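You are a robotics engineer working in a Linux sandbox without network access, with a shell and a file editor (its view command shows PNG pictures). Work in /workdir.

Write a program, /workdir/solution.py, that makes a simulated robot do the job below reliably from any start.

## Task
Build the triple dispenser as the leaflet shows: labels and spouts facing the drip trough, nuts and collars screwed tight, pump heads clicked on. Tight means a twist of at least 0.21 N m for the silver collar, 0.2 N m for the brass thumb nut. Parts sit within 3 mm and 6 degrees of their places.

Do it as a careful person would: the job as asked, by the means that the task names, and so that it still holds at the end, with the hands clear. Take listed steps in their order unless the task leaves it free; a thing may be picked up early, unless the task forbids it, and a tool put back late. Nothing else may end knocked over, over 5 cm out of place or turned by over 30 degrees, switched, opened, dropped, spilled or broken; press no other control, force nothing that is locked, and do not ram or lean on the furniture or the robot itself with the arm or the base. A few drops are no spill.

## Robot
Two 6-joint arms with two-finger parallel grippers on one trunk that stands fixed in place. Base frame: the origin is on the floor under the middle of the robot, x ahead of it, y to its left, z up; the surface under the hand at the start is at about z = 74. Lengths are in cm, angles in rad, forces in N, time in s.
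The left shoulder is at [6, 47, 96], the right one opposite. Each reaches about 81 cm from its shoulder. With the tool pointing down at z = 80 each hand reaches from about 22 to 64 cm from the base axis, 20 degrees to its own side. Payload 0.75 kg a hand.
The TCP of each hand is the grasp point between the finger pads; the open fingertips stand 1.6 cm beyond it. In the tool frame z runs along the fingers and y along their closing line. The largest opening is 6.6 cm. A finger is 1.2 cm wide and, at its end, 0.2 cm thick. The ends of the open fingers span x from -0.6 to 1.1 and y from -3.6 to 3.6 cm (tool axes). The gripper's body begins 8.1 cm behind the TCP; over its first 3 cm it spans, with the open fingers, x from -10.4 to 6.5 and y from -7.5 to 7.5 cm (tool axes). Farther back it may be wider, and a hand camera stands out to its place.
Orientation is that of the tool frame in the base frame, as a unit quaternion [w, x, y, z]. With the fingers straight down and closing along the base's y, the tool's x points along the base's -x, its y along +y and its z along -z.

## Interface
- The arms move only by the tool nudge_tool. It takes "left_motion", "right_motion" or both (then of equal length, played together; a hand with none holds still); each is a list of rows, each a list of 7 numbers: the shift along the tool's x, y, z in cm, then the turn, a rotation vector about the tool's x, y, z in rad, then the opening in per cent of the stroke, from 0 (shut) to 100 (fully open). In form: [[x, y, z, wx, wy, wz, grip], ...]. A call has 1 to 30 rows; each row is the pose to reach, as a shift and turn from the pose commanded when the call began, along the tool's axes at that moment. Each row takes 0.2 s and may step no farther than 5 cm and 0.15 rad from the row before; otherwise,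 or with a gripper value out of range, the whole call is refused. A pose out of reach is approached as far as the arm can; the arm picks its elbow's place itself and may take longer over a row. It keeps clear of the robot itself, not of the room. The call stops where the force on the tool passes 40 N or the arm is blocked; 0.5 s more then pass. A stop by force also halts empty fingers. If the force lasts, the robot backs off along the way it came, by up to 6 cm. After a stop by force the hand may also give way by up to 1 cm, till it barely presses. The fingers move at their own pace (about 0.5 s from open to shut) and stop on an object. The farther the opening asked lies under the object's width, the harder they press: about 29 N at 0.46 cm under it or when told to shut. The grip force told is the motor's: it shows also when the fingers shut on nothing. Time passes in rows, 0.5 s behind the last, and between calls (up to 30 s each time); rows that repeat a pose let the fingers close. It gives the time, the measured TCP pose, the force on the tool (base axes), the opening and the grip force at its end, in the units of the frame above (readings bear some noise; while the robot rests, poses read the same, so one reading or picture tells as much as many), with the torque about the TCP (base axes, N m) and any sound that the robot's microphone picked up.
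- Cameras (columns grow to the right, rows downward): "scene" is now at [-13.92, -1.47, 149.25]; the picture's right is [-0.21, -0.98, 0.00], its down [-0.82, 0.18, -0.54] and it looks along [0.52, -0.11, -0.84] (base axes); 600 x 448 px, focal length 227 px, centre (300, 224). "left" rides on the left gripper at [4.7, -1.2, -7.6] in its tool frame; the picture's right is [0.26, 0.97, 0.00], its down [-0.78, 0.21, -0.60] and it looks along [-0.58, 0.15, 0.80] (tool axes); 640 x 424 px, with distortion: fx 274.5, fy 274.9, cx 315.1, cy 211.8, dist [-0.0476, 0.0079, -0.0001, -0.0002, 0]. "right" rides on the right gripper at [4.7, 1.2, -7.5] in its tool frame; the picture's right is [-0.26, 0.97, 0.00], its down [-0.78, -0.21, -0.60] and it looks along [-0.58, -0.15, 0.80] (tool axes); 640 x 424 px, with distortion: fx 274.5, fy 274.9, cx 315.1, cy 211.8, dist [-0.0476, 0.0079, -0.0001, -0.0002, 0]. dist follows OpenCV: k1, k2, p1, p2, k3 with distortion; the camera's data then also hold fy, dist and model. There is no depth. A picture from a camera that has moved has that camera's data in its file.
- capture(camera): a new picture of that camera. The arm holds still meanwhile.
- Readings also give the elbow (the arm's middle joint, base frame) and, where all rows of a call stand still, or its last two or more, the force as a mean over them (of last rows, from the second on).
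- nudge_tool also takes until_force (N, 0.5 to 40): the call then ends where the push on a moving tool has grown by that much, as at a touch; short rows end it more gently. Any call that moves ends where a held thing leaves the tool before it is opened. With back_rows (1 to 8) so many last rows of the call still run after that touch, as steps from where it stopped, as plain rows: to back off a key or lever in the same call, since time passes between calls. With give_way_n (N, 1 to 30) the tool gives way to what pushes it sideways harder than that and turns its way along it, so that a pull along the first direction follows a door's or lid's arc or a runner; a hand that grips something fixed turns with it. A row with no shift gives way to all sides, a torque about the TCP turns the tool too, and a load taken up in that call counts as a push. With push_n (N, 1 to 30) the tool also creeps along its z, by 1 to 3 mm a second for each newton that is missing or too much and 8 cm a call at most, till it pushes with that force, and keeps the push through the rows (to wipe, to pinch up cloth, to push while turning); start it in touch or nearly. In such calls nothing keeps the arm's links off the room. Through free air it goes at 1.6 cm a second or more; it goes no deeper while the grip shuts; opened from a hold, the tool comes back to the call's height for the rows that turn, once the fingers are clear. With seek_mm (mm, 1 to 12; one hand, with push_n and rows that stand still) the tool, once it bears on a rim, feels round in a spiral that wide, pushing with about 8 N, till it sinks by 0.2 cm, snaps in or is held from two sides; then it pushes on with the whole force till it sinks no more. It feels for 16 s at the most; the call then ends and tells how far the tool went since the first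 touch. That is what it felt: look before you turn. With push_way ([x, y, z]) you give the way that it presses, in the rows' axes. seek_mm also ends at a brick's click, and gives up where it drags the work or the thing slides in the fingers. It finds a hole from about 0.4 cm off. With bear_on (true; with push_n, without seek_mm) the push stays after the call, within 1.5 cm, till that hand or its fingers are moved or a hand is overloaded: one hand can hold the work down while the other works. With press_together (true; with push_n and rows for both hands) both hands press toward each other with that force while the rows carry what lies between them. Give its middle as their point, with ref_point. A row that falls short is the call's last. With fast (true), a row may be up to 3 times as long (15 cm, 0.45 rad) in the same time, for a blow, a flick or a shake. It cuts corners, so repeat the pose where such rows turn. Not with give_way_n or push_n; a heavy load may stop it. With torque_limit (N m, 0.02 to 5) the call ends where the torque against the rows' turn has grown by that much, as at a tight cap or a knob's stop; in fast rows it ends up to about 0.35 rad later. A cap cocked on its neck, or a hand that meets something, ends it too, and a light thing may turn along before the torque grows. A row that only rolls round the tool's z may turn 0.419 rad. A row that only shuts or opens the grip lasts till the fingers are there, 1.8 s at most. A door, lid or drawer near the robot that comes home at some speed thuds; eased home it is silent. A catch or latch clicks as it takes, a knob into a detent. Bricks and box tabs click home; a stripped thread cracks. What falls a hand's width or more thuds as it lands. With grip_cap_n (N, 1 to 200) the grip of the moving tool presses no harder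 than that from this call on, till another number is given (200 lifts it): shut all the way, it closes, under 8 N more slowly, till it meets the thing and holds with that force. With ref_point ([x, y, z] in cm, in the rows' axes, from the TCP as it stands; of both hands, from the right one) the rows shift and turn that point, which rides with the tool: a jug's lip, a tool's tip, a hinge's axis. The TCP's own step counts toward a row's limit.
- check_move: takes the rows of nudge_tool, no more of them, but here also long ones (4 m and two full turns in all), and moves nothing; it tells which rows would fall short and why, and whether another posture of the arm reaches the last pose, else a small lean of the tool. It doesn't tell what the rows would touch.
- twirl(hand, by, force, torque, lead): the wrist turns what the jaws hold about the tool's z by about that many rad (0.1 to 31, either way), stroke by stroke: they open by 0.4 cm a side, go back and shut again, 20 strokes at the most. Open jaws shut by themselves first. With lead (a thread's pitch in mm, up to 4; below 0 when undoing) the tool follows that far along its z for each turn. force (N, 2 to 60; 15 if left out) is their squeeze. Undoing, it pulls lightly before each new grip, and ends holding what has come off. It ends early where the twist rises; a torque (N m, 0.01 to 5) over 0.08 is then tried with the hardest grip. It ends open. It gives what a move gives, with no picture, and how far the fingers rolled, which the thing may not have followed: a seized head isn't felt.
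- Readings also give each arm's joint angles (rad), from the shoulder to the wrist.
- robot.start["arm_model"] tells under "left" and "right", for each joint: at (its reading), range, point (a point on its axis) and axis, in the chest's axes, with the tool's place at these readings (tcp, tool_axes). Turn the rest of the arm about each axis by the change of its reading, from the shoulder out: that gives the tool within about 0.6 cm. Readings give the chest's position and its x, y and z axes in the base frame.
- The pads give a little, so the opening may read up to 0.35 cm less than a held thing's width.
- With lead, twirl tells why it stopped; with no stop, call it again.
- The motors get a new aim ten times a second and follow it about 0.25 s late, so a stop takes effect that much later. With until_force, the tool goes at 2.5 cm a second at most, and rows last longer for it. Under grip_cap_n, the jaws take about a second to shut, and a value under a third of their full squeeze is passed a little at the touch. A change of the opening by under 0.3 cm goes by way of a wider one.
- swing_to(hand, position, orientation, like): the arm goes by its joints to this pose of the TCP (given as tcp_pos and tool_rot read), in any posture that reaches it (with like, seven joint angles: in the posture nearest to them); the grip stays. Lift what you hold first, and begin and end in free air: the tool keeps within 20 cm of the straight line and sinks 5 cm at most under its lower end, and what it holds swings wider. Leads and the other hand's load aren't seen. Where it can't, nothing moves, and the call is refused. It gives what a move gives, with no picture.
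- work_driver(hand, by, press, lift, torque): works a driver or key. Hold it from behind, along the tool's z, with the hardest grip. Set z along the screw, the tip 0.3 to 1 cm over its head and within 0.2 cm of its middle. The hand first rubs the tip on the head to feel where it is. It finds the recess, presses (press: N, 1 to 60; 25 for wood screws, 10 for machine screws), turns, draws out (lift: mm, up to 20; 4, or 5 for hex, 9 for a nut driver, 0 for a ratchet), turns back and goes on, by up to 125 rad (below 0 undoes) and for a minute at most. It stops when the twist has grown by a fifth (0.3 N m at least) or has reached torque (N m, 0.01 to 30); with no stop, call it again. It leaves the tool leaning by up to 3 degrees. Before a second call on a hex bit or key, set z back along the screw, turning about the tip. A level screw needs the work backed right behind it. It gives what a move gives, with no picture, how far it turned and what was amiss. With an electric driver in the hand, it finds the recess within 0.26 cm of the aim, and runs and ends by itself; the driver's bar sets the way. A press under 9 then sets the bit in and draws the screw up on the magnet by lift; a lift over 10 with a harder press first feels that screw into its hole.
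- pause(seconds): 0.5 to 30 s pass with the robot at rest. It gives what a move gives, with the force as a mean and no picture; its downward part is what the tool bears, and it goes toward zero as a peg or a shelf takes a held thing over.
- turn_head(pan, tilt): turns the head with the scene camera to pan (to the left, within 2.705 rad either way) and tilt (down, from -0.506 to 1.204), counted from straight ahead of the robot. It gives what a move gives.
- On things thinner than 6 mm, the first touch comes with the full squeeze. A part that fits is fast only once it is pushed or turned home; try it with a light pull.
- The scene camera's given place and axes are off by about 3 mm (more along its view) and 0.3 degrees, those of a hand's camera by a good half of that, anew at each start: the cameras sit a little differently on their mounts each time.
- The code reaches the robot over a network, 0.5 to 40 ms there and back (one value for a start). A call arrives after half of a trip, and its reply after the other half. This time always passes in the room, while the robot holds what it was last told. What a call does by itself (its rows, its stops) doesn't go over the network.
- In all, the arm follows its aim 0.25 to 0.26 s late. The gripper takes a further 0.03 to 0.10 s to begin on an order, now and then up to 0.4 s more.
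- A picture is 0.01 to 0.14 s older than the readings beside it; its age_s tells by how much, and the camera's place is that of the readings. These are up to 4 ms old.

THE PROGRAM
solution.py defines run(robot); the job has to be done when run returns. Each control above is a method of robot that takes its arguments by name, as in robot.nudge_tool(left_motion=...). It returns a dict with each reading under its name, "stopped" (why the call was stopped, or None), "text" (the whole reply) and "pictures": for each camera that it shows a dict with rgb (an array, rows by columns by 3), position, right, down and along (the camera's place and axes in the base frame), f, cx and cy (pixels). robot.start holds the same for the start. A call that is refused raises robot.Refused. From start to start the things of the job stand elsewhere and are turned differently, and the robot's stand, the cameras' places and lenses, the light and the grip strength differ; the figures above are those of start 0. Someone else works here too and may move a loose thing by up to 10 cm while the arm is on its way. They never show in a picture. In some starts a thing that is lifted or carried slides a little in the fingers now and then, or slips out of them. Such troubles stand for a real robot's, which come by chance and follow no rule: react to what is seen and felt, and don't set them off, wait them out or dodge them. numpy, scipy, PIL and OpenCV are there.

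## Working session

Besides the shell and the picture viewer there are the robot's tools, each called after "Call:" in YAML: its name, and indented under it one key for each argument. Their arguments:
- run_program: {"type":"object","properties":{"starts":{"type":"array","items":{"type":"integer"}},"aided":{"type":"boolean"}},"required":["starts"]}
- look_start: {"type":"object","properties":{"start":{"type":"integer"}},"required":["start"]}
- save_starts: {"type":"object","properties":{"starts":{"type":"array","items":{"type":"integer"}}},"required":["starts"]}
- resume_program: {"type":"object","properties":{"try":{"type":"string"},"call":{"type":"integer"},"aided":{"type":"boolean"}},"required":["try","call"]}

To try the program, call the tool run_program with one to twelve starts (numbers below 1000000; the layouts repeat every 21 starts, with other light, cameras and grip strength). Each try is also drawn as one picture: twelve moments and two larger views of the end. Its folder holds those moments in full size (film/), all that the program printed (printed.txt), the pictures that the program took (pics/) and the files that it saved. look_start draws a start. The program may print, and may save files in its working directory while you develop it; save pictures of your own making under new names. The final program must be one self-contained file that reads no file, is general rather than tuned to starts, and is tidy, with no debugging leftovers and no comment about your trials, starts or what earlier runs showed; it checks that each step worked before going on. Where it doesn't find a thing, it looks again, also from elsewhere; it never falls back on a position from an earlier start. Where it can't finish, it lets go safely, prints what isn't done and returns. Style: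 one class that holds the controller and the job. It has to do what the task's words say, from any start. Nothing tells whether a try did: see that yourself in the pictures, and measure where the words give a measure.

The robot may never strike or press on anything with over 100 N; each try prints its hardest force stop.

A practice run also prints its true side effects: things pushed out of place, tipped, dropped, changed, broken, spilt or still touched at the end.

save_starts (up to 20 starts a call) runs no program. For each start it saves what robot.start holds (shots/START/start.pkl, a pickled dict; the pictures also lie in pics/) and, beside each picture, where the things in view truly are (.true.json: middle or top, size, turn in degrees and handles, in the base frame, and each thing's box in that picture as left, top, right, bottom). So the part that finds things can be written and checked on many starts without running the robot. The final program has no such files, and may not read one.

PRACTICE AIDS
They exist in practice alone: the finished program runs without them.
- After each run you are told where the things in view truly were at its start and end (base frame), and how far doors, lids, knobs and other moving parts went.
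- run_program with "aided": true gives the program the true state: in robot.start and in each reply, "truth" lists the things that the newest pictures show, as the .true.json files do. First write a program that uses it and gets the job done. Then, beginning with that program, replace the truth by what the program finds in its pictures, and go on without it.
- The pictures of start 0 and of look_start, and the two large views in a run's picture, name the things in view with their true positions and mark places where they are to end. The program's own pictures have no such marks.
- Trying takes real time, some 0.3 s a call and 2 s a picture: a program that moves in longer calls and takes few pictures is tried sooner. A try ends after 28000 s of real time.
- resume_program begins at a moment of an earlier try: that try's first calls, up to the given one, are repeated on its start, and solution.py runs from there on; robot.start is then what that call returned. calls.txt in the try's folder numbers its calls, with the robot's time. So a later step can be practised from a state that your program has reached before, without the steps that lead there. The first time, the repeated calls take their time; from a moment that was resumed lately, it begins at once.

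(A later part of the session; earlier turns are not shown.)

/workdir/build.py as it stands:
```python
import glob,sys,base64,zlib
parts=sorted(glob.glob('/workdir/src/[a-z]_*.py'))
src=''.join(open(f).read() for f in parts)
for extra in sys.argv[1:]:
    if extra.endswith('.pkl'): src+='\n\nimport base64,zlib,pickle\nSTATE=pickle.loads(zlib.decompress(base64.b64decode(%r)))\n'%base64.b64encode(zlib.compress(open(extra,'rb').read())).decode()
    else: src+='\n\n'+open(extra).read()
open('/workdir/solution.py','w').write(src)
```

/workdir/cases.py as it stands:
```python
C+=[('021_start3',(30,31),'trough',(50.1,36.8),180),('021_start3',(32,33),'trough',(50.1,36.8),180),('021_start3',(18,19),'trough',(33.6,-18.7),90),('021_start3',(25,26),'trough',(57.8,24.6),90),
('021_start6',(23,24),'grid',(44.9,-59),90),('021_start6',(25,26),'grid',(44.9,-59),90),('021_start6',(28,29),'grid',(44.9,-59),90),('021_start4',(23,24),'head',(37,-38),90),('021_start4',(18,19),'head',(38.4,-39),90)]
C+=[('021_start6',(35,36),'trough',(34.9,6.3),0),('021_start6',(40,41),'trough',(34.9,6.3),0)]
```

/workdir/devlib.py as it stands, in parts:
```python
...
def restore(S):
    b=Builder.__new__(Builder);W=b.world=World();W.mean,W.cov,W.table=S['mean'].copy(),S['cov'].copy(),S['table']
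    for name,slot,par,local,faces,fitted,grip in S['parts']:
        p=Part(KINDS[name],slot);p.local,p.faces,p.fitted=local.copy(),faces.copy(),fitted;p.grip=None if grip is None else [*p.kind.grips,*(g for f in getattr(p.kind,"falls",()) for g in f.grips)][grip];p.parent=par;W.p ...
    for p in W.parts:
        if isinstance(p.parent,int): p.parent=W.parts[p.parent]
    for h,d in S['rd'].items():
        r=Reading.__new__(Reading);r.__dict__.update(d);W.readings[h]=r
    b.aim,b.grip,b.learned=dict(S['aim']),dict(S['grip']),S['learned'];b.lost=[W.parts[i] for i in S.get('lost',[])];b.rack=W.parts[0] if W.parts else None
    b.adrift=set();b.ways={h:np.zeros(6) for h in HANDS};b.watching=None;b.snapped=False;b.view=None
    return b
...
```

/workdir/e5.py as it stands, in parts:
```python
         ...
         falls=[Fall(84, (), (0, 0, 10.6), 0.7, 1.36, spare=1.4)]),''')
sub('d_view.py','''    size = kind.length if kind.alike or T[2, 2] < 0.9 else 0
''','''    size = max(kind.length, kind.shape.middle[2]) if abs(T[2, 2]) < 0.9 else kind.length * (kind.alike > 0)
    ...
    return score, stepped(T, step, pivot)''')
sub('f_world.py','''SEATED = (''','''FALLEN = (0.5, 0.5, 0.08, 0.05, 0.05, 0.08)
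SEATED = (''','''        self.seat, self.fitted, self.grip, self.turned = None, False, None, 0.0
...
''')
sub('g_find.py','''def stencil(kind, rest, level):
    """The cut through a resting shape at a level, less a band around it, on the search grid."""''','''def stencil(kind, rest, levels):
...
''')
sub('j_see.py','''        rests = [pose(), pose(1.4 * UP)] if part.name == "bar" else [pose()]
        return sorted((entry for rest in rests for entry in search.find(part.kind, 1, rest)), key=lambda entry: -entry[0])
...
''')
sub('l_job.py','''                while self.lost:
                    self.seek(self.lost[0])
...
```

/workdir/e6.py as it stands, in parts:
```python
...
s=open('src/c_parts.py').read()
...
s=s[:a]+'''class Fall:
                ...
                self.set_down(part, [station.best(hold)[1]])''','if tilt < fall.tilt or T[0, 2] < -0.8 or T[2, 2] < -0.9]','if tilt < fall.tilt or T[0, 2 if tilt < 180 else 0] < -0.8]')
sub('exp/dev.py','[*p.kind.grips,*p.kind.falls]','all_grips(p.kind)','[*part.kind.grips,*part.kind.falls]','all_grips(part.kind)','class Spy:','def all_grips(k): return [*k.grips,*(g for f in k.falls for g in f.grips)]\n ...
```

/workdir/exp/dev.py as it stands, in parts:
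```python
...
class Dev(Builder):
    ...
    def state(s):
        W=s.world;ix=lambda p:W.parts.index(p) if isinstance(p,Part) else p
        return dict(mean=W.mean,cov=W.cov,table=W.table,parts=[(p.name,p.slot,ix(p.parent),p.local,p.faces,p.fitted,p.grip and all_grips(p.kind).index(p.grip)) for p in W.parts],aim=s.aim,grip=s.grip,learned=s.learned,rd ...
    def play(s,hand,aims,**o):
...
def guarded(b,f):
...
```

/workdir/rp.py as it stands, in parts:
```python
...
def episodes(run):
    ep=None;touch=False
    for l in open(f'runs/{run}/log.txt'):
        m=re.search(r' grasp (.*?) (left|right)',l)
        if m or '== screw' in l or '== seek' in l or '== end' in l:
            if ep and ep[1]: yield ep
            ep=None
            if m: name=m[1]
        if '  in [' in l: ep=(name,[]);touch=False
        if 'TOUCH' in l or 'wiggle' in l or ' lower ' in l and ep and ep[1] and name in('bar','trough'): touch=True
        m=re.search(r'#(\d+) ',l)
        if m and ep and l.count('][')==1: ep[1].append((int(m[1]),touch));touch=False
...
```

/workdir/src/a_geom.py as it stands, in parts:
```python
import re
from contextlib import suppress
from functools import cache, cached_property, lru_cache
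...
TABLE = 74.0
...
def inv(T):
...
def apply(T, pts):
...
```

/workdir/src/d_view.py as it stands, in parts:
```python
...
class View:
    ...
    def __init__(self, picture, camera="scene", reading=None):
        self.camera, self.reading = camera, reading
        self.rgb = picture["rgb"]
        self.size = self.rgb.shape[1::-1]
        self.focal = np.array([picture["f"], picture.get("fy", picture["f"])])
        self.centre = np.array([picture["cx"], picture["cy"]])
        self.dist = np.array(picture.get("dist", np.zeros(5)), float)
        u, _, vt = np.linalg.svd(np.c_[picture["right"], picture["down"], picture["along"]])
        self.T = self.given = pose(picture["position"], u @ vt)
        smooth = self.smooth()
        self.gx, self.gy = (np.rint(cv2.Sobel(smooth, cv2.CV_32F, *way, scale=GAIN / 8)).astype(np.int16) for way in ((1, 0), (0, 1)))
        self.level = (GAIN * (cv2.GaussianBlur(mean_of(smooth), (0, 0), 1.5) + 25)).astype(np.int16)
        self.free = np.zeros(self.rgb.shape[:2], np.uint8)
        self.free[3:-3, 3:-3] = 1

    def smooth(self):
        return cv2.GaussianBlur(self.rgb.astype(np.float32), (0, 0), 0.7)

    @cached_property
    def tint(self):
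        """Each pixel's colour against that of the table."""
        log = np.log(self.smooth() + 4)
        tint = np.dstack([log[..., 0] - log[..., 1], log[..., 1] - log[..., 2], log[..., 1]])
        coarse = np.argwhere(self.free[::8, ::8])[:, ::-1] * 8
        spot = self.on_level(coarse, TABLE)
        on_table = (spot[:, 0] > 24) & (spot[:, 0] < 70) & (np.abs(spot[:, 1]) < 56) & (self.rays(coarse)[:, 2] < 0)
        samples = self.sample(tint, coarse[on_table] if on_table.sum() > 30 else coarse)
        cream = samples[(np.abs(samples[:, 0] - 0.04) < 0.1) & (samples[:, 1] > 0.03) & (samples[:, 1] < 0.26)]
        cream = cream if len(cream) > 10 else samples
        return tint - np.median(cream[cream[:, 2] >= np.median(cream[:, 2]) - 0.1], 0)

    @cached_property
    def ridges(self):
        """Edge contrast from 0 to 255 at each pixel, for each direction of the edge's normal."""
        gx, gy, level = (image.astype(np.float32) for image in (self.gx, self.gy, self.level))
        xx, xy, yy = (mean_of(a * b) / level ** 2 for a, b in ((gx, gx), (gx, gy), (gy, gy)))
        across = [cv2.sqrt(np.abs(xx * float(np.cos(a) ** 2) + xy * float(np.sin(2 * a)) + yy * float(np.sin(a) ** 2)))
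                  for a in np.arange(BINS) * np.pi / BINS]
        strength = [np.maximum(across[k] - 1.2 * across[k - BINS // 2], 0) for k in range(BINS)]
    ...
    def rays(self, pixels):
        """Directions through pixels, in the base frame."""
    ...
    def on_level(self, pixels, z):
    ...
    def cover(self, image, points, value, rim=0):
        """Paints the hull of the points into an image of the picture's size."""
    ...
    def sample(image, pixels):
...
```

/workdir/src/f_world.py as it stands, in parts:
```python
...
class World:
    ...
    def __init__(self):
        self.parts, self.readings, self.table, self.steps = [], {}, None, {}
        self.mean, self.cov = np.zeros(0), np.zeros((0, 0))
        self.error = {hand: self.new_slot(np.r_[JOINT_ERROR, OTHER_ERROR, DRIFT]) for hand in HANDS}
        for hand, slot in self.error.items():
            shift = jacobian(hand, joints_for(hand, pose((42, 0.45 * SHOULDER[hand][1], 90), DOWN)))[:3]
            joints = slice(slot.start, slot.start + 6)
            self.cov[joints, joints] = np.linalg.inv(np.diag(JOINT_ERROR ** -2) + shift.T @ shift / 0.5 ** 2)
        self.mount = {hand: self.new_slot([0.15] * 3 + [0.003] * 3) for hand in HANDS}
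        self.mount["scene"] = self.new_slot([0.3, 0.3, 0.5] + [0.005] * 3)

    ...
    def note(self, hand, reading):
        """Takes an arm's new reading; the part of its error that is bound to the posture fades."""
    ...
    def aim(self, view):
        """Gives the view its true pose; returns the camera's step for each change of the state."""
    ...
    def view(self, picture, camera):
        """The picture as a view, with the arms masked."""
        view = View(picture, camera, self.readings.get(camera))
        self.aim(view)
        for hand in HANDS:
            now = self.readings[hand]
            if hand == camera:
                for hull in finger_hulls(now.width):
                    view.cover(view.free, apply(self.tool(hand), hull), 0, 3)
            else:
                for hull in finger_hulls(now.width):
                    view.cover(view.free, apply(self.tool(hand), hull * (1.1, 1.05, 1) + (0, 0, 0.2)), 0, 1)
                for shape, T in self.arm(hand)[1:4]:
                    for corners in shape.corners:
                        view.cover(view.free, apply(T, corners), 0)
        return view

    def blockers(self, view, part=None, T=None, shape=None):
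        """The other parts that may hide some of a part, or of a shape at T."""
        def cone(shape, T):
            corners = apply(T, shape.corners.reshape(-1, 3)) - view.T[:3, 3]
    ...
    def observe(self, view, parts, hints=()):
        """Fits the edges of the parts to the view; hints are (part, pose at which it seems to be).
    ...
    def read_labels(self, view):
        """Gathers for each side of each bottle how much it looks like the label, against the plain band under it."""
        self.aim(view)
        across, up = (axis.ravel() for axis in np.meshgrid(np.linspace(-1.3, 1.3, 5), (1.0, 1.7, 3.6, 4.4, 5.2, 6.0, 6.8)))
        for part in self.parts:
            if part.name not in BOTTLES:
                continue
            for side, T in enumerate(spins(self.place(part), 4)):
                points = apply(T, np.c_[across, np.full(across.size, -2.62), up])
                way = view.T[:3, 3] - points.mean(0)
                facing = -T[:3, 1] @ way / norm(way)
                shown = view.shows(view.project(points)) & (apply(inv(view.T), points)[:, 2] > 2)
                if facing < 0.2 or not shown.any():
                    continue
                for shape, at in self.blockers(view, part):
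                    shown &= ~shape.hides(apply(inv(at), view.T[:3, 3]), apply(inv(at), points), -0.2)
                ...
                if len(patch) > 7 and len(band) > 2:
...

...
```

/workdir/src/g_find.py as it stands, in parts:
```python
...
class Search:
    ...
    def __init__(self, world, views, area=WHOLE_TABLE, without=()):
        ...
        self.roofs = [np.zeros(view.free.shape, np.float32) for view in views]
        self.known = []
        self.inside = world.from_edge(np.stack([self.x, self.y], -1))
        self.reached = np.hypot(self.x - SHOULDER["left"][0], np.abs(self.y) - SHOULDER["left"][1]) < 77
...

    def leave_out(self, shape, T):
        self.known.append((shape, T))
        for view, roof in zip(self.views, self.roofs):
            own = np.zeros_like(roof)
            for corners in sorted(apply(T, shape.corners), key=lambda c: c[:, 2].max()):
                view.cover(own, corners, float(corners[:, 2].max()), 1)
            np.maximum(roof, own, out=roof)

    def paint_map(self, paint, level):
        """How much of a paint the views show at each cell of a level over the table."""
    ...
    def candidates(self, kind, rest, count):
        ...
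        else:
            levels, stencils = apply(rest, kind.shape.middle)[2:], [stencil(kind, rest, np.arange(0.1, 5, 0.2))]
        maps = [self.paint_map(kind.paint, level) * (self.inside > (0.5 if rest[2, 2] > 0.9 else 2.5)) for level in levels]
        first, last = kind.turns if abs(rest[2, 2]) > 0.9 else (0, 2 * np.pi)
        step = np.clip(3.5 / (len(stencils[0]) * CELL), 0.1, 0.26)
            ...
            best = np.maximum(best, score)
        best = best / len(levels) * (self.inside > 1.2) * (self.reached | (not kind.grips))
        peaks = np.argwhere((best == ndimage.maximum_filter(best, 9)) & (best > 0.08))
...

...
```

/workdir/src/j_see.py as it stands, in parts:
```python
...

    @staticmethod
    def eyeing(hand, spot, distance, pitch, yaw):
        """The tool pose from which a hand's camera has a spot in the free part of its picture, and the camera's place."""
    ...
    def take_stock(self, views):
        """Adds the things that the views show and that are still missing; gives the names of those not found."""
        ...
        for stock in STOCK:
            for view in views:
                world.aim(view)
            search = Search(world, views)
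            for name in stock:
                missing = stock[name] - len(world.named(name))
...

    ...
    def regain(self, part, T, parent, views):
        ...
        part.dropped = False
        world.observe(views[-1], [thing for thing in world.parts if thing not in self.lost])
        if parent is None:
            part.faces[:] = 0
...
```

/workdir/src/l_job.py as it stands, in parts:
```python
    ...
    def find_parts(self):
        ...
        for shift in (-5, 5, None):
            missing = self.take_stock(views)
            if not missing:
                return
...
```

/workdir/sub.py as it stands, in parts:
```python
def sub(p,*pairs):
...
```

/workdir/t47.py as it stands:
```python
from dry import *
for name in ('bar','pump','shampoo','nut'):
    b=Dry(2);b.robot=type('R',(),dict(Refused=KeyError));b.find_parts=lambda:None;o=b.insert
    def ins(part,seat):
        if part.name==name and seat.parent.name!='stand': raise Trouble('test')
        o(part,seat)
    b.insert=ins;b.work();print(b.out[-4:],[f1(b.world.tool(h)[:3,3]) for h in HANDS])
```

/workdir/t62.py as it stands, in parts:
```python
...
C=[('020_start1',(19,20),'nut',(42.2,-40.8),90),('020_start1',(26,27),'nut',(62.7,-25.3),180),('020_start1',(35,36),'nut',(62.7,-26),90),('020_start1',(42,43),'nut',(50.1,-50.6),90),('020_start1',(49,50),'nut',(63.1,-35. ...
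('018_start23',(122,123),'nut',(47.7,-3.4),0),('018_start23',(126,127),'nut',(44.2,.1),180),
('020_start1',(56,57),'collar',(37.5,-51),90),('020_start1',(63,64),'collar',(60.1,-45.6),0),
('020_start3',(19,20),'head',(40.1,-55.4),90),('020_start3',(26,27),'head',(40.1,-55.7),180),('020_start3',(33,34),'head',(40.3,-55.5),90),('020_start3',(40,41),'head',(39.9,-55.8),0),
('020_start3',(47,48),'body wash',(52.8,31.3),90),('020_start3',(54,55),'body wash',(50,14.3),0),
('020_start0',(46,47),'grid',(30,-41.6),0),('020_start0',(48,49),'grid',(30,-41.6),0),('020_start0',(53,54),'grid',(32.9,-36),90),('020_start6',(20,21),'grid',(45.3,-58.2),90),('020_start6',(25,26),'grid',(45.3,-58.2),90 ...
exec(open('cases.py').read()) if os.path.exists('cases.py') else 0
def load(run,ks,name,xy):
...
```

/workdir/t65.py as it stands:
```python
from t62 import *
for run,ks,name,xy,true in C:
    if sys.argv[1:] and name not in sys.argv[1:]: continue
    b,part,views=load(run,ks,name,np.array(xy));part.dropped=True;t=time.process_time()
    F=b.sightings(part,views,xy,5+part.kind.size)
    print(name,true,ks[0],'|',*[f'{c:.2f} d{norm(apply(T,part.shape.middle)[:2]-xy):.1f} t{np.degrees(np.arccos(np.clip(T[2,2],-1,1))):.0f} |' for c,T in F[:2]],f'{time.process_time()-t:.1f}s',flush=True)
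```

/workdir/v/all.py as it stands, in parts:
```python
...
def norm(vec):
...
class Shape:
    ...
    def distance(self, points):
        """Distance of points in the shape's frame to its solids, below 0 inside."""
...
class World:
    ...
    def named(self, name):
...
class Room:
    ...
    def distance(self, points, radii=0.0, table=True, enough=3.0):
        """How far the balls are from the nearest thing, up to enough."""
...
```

```bash
cd /workdir && python3 - <<'E'
from sub import sub
sub('d_view.py','''    @cached_property
    def tint(self):
        """Each pixel's colour against that of the table."""
        log = np.log(self.smooth() + 4)
        tint = np.dstack([log[..., 0] - log[..., 1], log[..., 1] - log[..., 2], log[..., 1]])
        coarse = np.argwhere(self.free[::8, ::8])[:, ::-1] * 8
        spot = self.on_level(coarse, TABLE)
        on_table = (spot[:, 0] > 24) & (spot[:, 0] < 70) & (np.abs(spot[:, 1]) < 56) & (self.rays(coarse)[:, 2] < 0)
        samples = self.sample(tint, coarse[on_table] if on_table.sum() > 30 else coarse)
        cream = samples[(np.abs(samples[:, 0] - 0.04) < 0.1) & (samples[:, 1] > 0.03) & (samples[:, 1] < 0.26)]
        cream = cream if len(cream) > 10 else samples
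        return tint - np.median(cream[cream[:, 2] >= np.median(cream[:, 2]) - 0.1], 0)
''','''    def colours(self):
        log = np.log(self.smooth() + 4)
        return np.dstack([log[..., 0] - log[..., 1], log[..., 1] - log[..., 2], log[..., 1]])

    def table_colour(self):
        """The commonest bright colour where the table lies, or the one most like that which the camera showed before."""
        coarse = np.argwhere(self.free[::8, ::8])[:, ::-1] * 8
        spot = self.on_level(coarse, TABLE)
        on_table = (spot[:, 0] > 24) & (spot[:, 0] < 70) & (np.abs(spot[:, 1]) < 56) & (self.rays(coarse)[:, 2] < 0)
        samples, like = self.sample(self.colours(), coarse[on_table] if on_table.sum() > 30 else coarse), self.cream
        if like is None:
            bright = samples[samples[:, 2] >= np.percentile(samples[:, 2], 40)]
            like = bright[(cdist(bright[:, :2], bright[:, :2]) < 0.025).sum(1).argmax()]
        samples = samples[(np.abs(samples - like) < (0.05, 0.05, 0.5)).all(1)]
        return np.median(samples[samples[:, 2] >= np.median(samples[:, 2]) - 0.1], 0) if len(samples) > 10 else like

    @cached_property
    def tint(self):
        """Each pixel's colour against that of the table."""
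        return self.colours() - self.table_colour()
''','self.camera, self.reading = camera, reading','self.camera, self.reading, self.cream = camera, reading, None')
sub('f_world.py','''                        view.cover(view.free, apply(T, corners), 0)
        return view
''','''                        view.cover(view.free, apply(T, corners), 0)
        if camera not in self.creams:
            self.creams[camera] = view.table_colour()
        view.cream = self.creams[camera]
        return view
''','self.parts, self.readings, self.table, self.steps = [], {}, None, {}','self.parts, self.readings, self.table, self.creams, self.steps = [], {}, None, {}, {}',
'''        """Gathers for each side of each bottle how much it looks like the label, against the plain band under it."""
        self.aim(view)
''','''        """Gathers for each side of each bottle how much it looks like the label, against the plain band under it."""
''','''    @staticmethod
    def error_basis''','''    @contextmanager
    def looking_back(self):
        """Lets earlier views set the arms' readings back for a while."""
        latest = dict(self.readings)
        yield
        for hand, reading in latest.items():
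            self.note(hand, reading)

    @staticmethod
    def error_basis''')
sub('j_see.py','''        world.observe(views[-1], [thing for thing in world.parts if thing not in self.lost])
''','''        with world.looking_back():
            world.observe(views[-1], [thing for thing in world.parts if thing not in self.lost])
''','''        for view in views:
            world.read_labels(view)
        return [name''','''        for view in views:
            world.aim(view)
            world.read_labels(view)
        return [name''')
sub('l_job.py','''            missing = self.take_stock(views)
''','''            with self.world.looking_back():
                missing = self.take_stock(views)
''')
sub('g_find.py','''        maps = [self.paint_map(kind.paint, level) * (self.inside > (0.5 if rest[2, 2] > 0.9 else 2.5)) for level in levels]
''','''        vacant = self.inside > (0.5 if rest[2, 2] > 0.9 else 2.5)
        if rest[2, 2] < 0.9 or rest[2, 3] == 0:
            vacant &= self.vacant
        maps = [self.paint_map(kind.paint, level) * vacant for level in levels]
''','best = best / len(levels) * (self.inside > 1.2)','best = best / len(levels) * (self.inside > 0)',
'''        self.known = []
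''','''        self.known, self.vacant = [], np.ones(self.x.shape, bool)
''','''        self.known.append((shape, T))
''','''        self.known.append((shape, T))
        near = np.hypot(self.x - T[0, 3], self.y - T[1, 3]) < 17
        floor = np.c_[self.x[near], self.y[near], np.full(near.sum(), TABLE + 0.15)]
        self.vacant[near] &= shape.distance(apply(inv(T), floor)) > 0
''')
sub('exp/dev.py',"return dict(mean=W.mean,","return dict(creams=W.creams,mean=W.mean,")
E
grep -n "import" src/a_geom.py; sed -i 's/from contextlib import suppress/from contextlib import contextmanager, suppress/' src/a_geom.py; sed -i "s/W.mean,W.cov,W.table=S\['mean'\].copy(),S\['cov'\].copy(),S\['table'\]/&;W.creams=dict(S.get('creams',{}))/" devlib.py; grep -n creams devlib.py | cut -c1-80
export OMP_NUM_THREADS=1; python3 t68.py 022_start7 022_start9 022_start12 022_start16 | cut -c1-150
```

```text
1:import re
2:from contextlib import suppress
3:from functools import cache, cached_property, lru_cache
4:from itertools import product
6:import cv2
7:import numpy as np
8:from scipy import ndimage
9:from scipy.linalg import block_diag
10:from scipy.spatial.distance import cdist
11:from scipy.spatial.transform import Rotation
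7:    b=Builder.__new__(Builder);W=b.world=World();W.mean,W.cov,W.table=S['mean'
   grid 1.31@[28 -23] 0.55@[60 4] 0.50@[59 13] 0.33@[60 -1]
   nut 2.16@[36 27] 2.10@[47 45]
   head 1.88@[34 -39] 1.78@[41 -14] 1.74@[69 -12] 0.49@[35 -43] 0.43@[66 -12]
   sleeve 1.71@[44 33] 1.67@[31 34] 0.38@[21 64] 0.10@[74 66] 0.07@[53 66]
   collar 2.02@[37 -33] 1.69@[40 -26] 1.29@[65 -25] 0.13@[21 50] 0.11@[82 40]
022_start7 [] [('collar', 37, -33), ('collar', 40, -26), ('collar', 65, -26), ('p head', 35, -41), ('p head', 42, -16)]
   grid 1.61@[44 -43] 0.41@[66 -64] 0.35@[38 -64]
   nut 2.06@[50 28] 2.00@[48 36]
   head 1.95@[47 -29] 1.88@[28 -40] 1.79@[41 -8] 0.45@[44 -31] 0.37@[28 -43]
   sleeve 1.99@[46 29] 1.95@[56 36] 0.39@[58 26] 0.05@[28 63] 0.03@[29 -63]
   collar 2.26@[35 -31] 1.77@[67 -22] 1.55@[71 -29] 0.12@[62 -64] 0.07@[65 -65]
022_start9 [] [('collar', 35, -31), ('collar', 71, -29), ('p head', 28, -41), ('p head', 46, -30)]
   grid 1.32@[29 -30] 0.41@[59 -1] 0.27@[75 26]
   nut 1.75@[32 39] 1.75@[46 30]
   head 2.10@[53 -49] 1.90@[35 -46] 1.83@[37 -32] 0.49@[39 -46] 0.41@[38 -36]
   sleeve 2.05@[34 44] 1.36@[39 35] 0.20@[59 -4] 0.07@[24 62] 0.04@[23 -63]
   collar 1.93@[38 -25] 1.88@[43 -37] 1.76@[51 -17] 0.09@[76 26]
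022_start12 [] [('collar', 43, -36), ('collar', 51, -17), ('p head', 37, -34), ('p head', 52, -48)]
   grid 1.30@[37 -56] 0.47@[31 -54] 0.31@[59 -4] 0.09@[73 17]
   nut 2.09@[63 32] 2.02@[59 15]
   head 1.79@[34 -45] 1.70@[28 -27] 1.63@[59 -52] 0.50@[34 22] 0.39@[31 -43]
   sleeve 2.02@[33 28] 1.75@[43 23] 0.34@[57 -27] 0.11@[24 53] 0.06@[71 54]
   collar 2.10@[38 -34] 2.07@[31 -35] 1.66@[50 -37] 0.27@[73 18] 0.27@[73 -22]
022_start16 [] [('collar', 38, -34), ('collar', 51, -37), ('p head', 33, -44), ('p head', 60, -53)]
```

```bash
cd /workdir && python3 - <<'E'
from sub import sub
sub('g_find.py','self.y - T[1, 3]) < 17','self.y - T[1, 3]) < norm(np.abs(shape.box).max(0))')
import re,glob
out=[]
for run in ('022_start2','022_start12','022_start16'):
    for l in open(f'runs/{run}/log.txt'):
        m=re.search(r"CASE \((\d+), (\d+)\) '(.*?)' (\(.*?\)) 4",l)
        if m and m[3] in('trough','grid','collar','nut'): out.append((run,(int(m[1])-2,int(m[2])-2),m[3],eval(m[4]),0))
open('cases.py','a').write('C=C[:-2]+'+repr(out)+'\n')
E
export OMP_NUM_THREADS=1; (python3 t57.py $(ls -d runs/018_* runs/019_* runs/017_* runs/021_* runs/022_* | sed 's#runs/##') > /tmp/t57.txt 2>&1 &) ; sed -i 's/F=b.sightings(part,views,xy,5+part.kind.size)/F=b.sightings(part,views,xy,13+part.kind.size)/' t65.py; python3 t65.py | awk -F'|' '{print $1 "|" $2 "|" $3}' | cut -c1-70 | paste - - 
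```

```text
nut 90 19 | 1.37 d0.1 t90 | 0.3s	nut 180 26 | 1.73 d0.1 t180 | 0.3s
nut 90 35 | 1.57 d0.1 t90 | 0.3s	nut 90 42 | 1.39 d0.1 t90 | 0.3s
nut 0 49 | 2.02 d0.0 t0 | 0.3s	nut 0 122 | 1.88 d0.2 t0 | 0.3s
nut 180 126 | 1.94 d0.2 t180 | 0.4s	collar 90 56 | 2.25 d0.0 t90 | 0.05 d10.9 t0 
collar 0 63 | 2.03 d0.0 t0 | 0.13 d15.3 t0 	head 90 19 | 1.77 d0.0 t90 | 0.53 d13.7 t180 
head 180 26 | 1.78 d0.1 t180 | 0.76 d13.6 t180 	head 90 33 | 1.78 d0.0 t90 | 0.74 d13.8 t90 
head 0 40 | 2.01 d0.0 t0 | 0.71 d14.9 t90 	body wash 90 47 | 2.09 d0.0 t90 | 0.6s
body wash 0 54 | 1.32 d0.1 t0 | 0.11 d2.2 t90 	grid 0 46 | 1.87 d0.2 t0 | 0.45 d5.2 t90 
grid 0 48 | 1.89 d0.2 t0 | 0.41 d5.1 t90 	grid 90 53 | 1.34 d0.3 t90 | 1.24 d7.8 t90 
grid 90 20 | 0.73 d0.2 t90 | 0.43 d11.0 t0 	grid 90 25 | 0.66 d0.3 t90 | 0.53 d11.3 t0 
trough 180 30 | 1.38 d0.1 t180 | 1.0s	trough 180 32 | 1.43 d0.2 t180 | 1.0s
trough 90 18 | 1.50 d0.0 t90 | 0.02 d12.5 t0 	trough 90 25 | 1.18 d0.1 t90 | 1.2s
grid 90 23 | 1.12 d0.1 t119 | 0.61 d10.8 t0 	grid 90 25 | 0.82 d0.6 t90 | 0.44 d3.7 t90 
grid 90 28 | 0.74 d0.2 t180 | 0.46 d3.4 t90 	head 90 23 | 1.34 d0.1 t90 | 0.63 d3.5 t90 
head 90 18 | 1.33 d0.1 t90 | 0.66 d3.4 t180 	trough 0 14 | 1.70 d0.2 t0 | 1.2s
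grid 0 18 | 2.08 d0.1 t0 | 0.71 d5.5 t90 	nut 0 34 | 2.20 d0.1 t0 | 0.3s
nut 0 38 | 1.84 d0.1 t0 | 0.3s	collar 0 42 | 2.34 d0.1 t0 | 0.2s
collar 0 46 | 2.06 d0.0 t0 | 0.3s	trough 0 14 | 1.47 d0.1 t0 | 1.2s
grid 0 18 | 1.91 d0.1 t0 | 0.57 d5.3 t90 	nut 0 34 | 1.84 d0.1 t0 | 0.3s
nut 0 38 | 1.83 d0.1 t0 | 0.3s	collar 0 42 | 1.81 d0.0 t0 | 0.85 d12.0 t90 
collar 0 46 | 1.82 d0.1 t0 | 0.19 d14.6 t90 	trough 0 14 | 1.52 d0.1 t0 | 1.3s
nut 0 26 | 2.32 d0.1 t0 | 0.2s	nut 0 30 | 2.04 d0.1 t0 | 0.3s
collar 0 34 | 1.66 d0.0 t0 | 0.67 d14.6 t90 	collar 0 38 | 1.92 d0.1 t0 | 0.49 d10.6 t90 
```

```bash
cd /workdir && sleep 200; cat /tmp/t57.txt | cut -c1-90 | paste - -; export OMP_NUM_THREADS=1; head -c 1500 dry.py; python3 -m pyflakes v/all.py 2>&1 | head
```

```text
017_start10 [] -1/1 -1/1 1/2 head? collar?	017_start16 [] 1/1 -1/0 -0/1 head? head? collar?
017_start18 [] 0/0 shampoo? -90/0 1/1 head? collar?	017_start19 [] 1/1 -0/4 1/2 head? collar?
017_start2 [] 0/0 0/0 -89/0 head? sleeve? collar?	018_start21 [] -1/3 0/2 -0/2 head? collar?
018_start22 [] -0/1 0/1 0/2 head? collar?	018_start23 [] rack? pump? pump? 0/0 shampoo? 1/0 body wash? bar? -89/0 conditioner? head?
018_start24 [] 1/2 -89/0 -0/1 head? collar?	018_start25 [] 0/1 1/1 -90/0 head? collar?
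018_start26 [] -90/0 -90/0 -89/0 head? collar?	018_start27 [] 1/0 -1/5 1/1 head? collar?
018_start28 [] -1/2 0/1 -0/2 head?	018_start29 [] 1/1 0/1 -1/2 head? collar?
018_start30 [] 1/5 shampoo? 1/1 1/0 head? collar?	018_start31 [] -0/1 -1/1 2/2 head? collar?
019_start32 [] -0/3 1/1 0/1 head? collar?	019_start33 [] 0/1 shampoo? -1/2 0/3 conditioner? head? collar?
import os;os.environ['OMP_NUM_THREADS']=os.environ['OPENBLAS_NUM_THREADS']='1'
from t8 import *
import time,traceback
class Dry(Builder):
    """kinematic dry run of the planner"""
    def __init__(s,n):
        s.world=W=World();s.aim={};s.grip={h:100. for h in HANDS};s.learned={h:np.zeros((2,6)) for h in HANDS};s.out=[];s.rows=s.looks=0;s.adrift=set();s.ways={h:np.zeros(6) for h in HANDS};s.lost=[];s.snapped=False;s.watching=None
        for h in HANDS: s.jump(h,parked(h))
        tr={}
        for f in glob.glob(f'shots/{n}/pics/*.true.json'):
            d=json.load(open(f));d=d if isinstance(d,list) else d.get('things',d)
            for t in d: tr[(t['name'],tuple(np.round(t['centre'],0)))]=t
        ws=sorted(f for k in range(n,400,21) for f in glob.glob(f'runs/*_start{k}/world.pkl'))
        seen=pickle.load(open(ws[-1],'rb')) if ws else []
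        its=items_of(list(tr.values()));W.table=np.array([[22,-62],[22,62],[100,62],[100,-62.]])
        for k,T,_ in seen:
            if k=='table': W.table=T
            elif k=='leaflet' or k in('nut','collar','head','sleeve') and not any(norm(gap(T,X)[:2])<2 for _,X in its) and sum(a==k for a,_ in its)<STOCK[k!='nut'][k]: its.append((k,T))
        P=[T for k,T in its if k=='pump'];mid=np.mean([T[:3,3] for T in P],0);st=W.add(KINDS['stand'],standing(*mid[:2],yaw_of(P[0])))
        for k,T in its:
            if k not in('pump','leaflet'): T[2,3]=TABLE+1.4*(k=='bar')
            p=W.add(KINDS[k],T,st if k=='pump' else None);p.fa
python3.13: No module named pyflakes
```

```bash
cd /workdir && cat > exp/h1.py <<'E'
class H(Dev):
    def lower(s,part,T,height,*a,**o):
        if part.name=='head' and s.seat and s.seat.clicks and sum(p.fitted for p in s.world.named('head'))==2: height=max(height,.25)
        return super().lower(part,T,height,*a,**o)
def run(robot):
    b=H(robot);guarded(b,b.work)
E
export OMP_NUM_THREADS=1; pkill -f t57.py; timeout 280 python3 dry.py 13 15 | cut -c1-400 & timeout 280 python3 t47.py 2>&1 | tail -8 | cut -c1-300; wait; python3 build.py exp/dev.py exp/h1.py; rm -rf src_022; cp -r src src_022; df -h /workdir | tail -1; du -sh runs
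```

```text
Not fitted: 3 x pump, 3 x collar, 3 x head
['nut:l0', 'pump:r0', 'P', 'P'] ['[27.0 51.0 106.0]', '[27.0 -51.0 106.0]']
Giving up: test.
Not fitted: 1 x shampoo, 2 x sleeve, 1 x bar, 2 x nut, 3 x pump, 3 x collar, 3 x head
['cond:l21', 'sham:l7>[40,47]', 'P', 'P'] ['[27.0 51.0 106.0]', '[27.0 -51.0 106.0]']
Giving up: test.
Not fitted: 2 x nut, 3 x pump, 3 x collar, 3 x head
['nut:r7', 'P>[48,-11]', 'P', 'P'] ['[27.0 51.0 106.0]', '[27.0 -51.0 106.0]']
13 grid:r0>[35,-40] trou:l0>[40,44] head:r0>[50,-53] rack:r14 trou:l14 P grid:r0 P body:l35 P>[50,-3] body:r14 P cond:l28 P sham:l21 P slee:l0>[32,10] slee:r14 P slee:l0 P bar:r35 P>[35,-46] bar:r0 nut:l0 P>[32,12] nut:r21 P nut:l0 pump:r0 pump:r7 pump:r14 coll:r0 coll:r0 P stan:r0 coll:r28>[53,-13] coll:r0 P head:r0 head:r0 P head:r0 P | 1246s looks 236 cpu 47
15 grid:r0>[40,-40] trou:l0>[42,44] head:r0>[37,-53] rack:r14 trou:l7 P grid:r0 P body:l28 P>[50,0] body:r21 P cond:l28 P sham:l28 P slee:l0>[32,10] slee:r14 P slee:l0 P bar:l35 P>[52,2] bar:l14 nut:l0>[33,12] nut:r21 P nut:l0 pump:r21 pump:r28 pump:r35 coll:r0 coll:r0 P coll:r7 P head:r0 head:r0 head:r0 P | 1196s looks 232 cpu 34
/dev/vda        252G  7.5G   74G  10% /
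5.9G	runs
```

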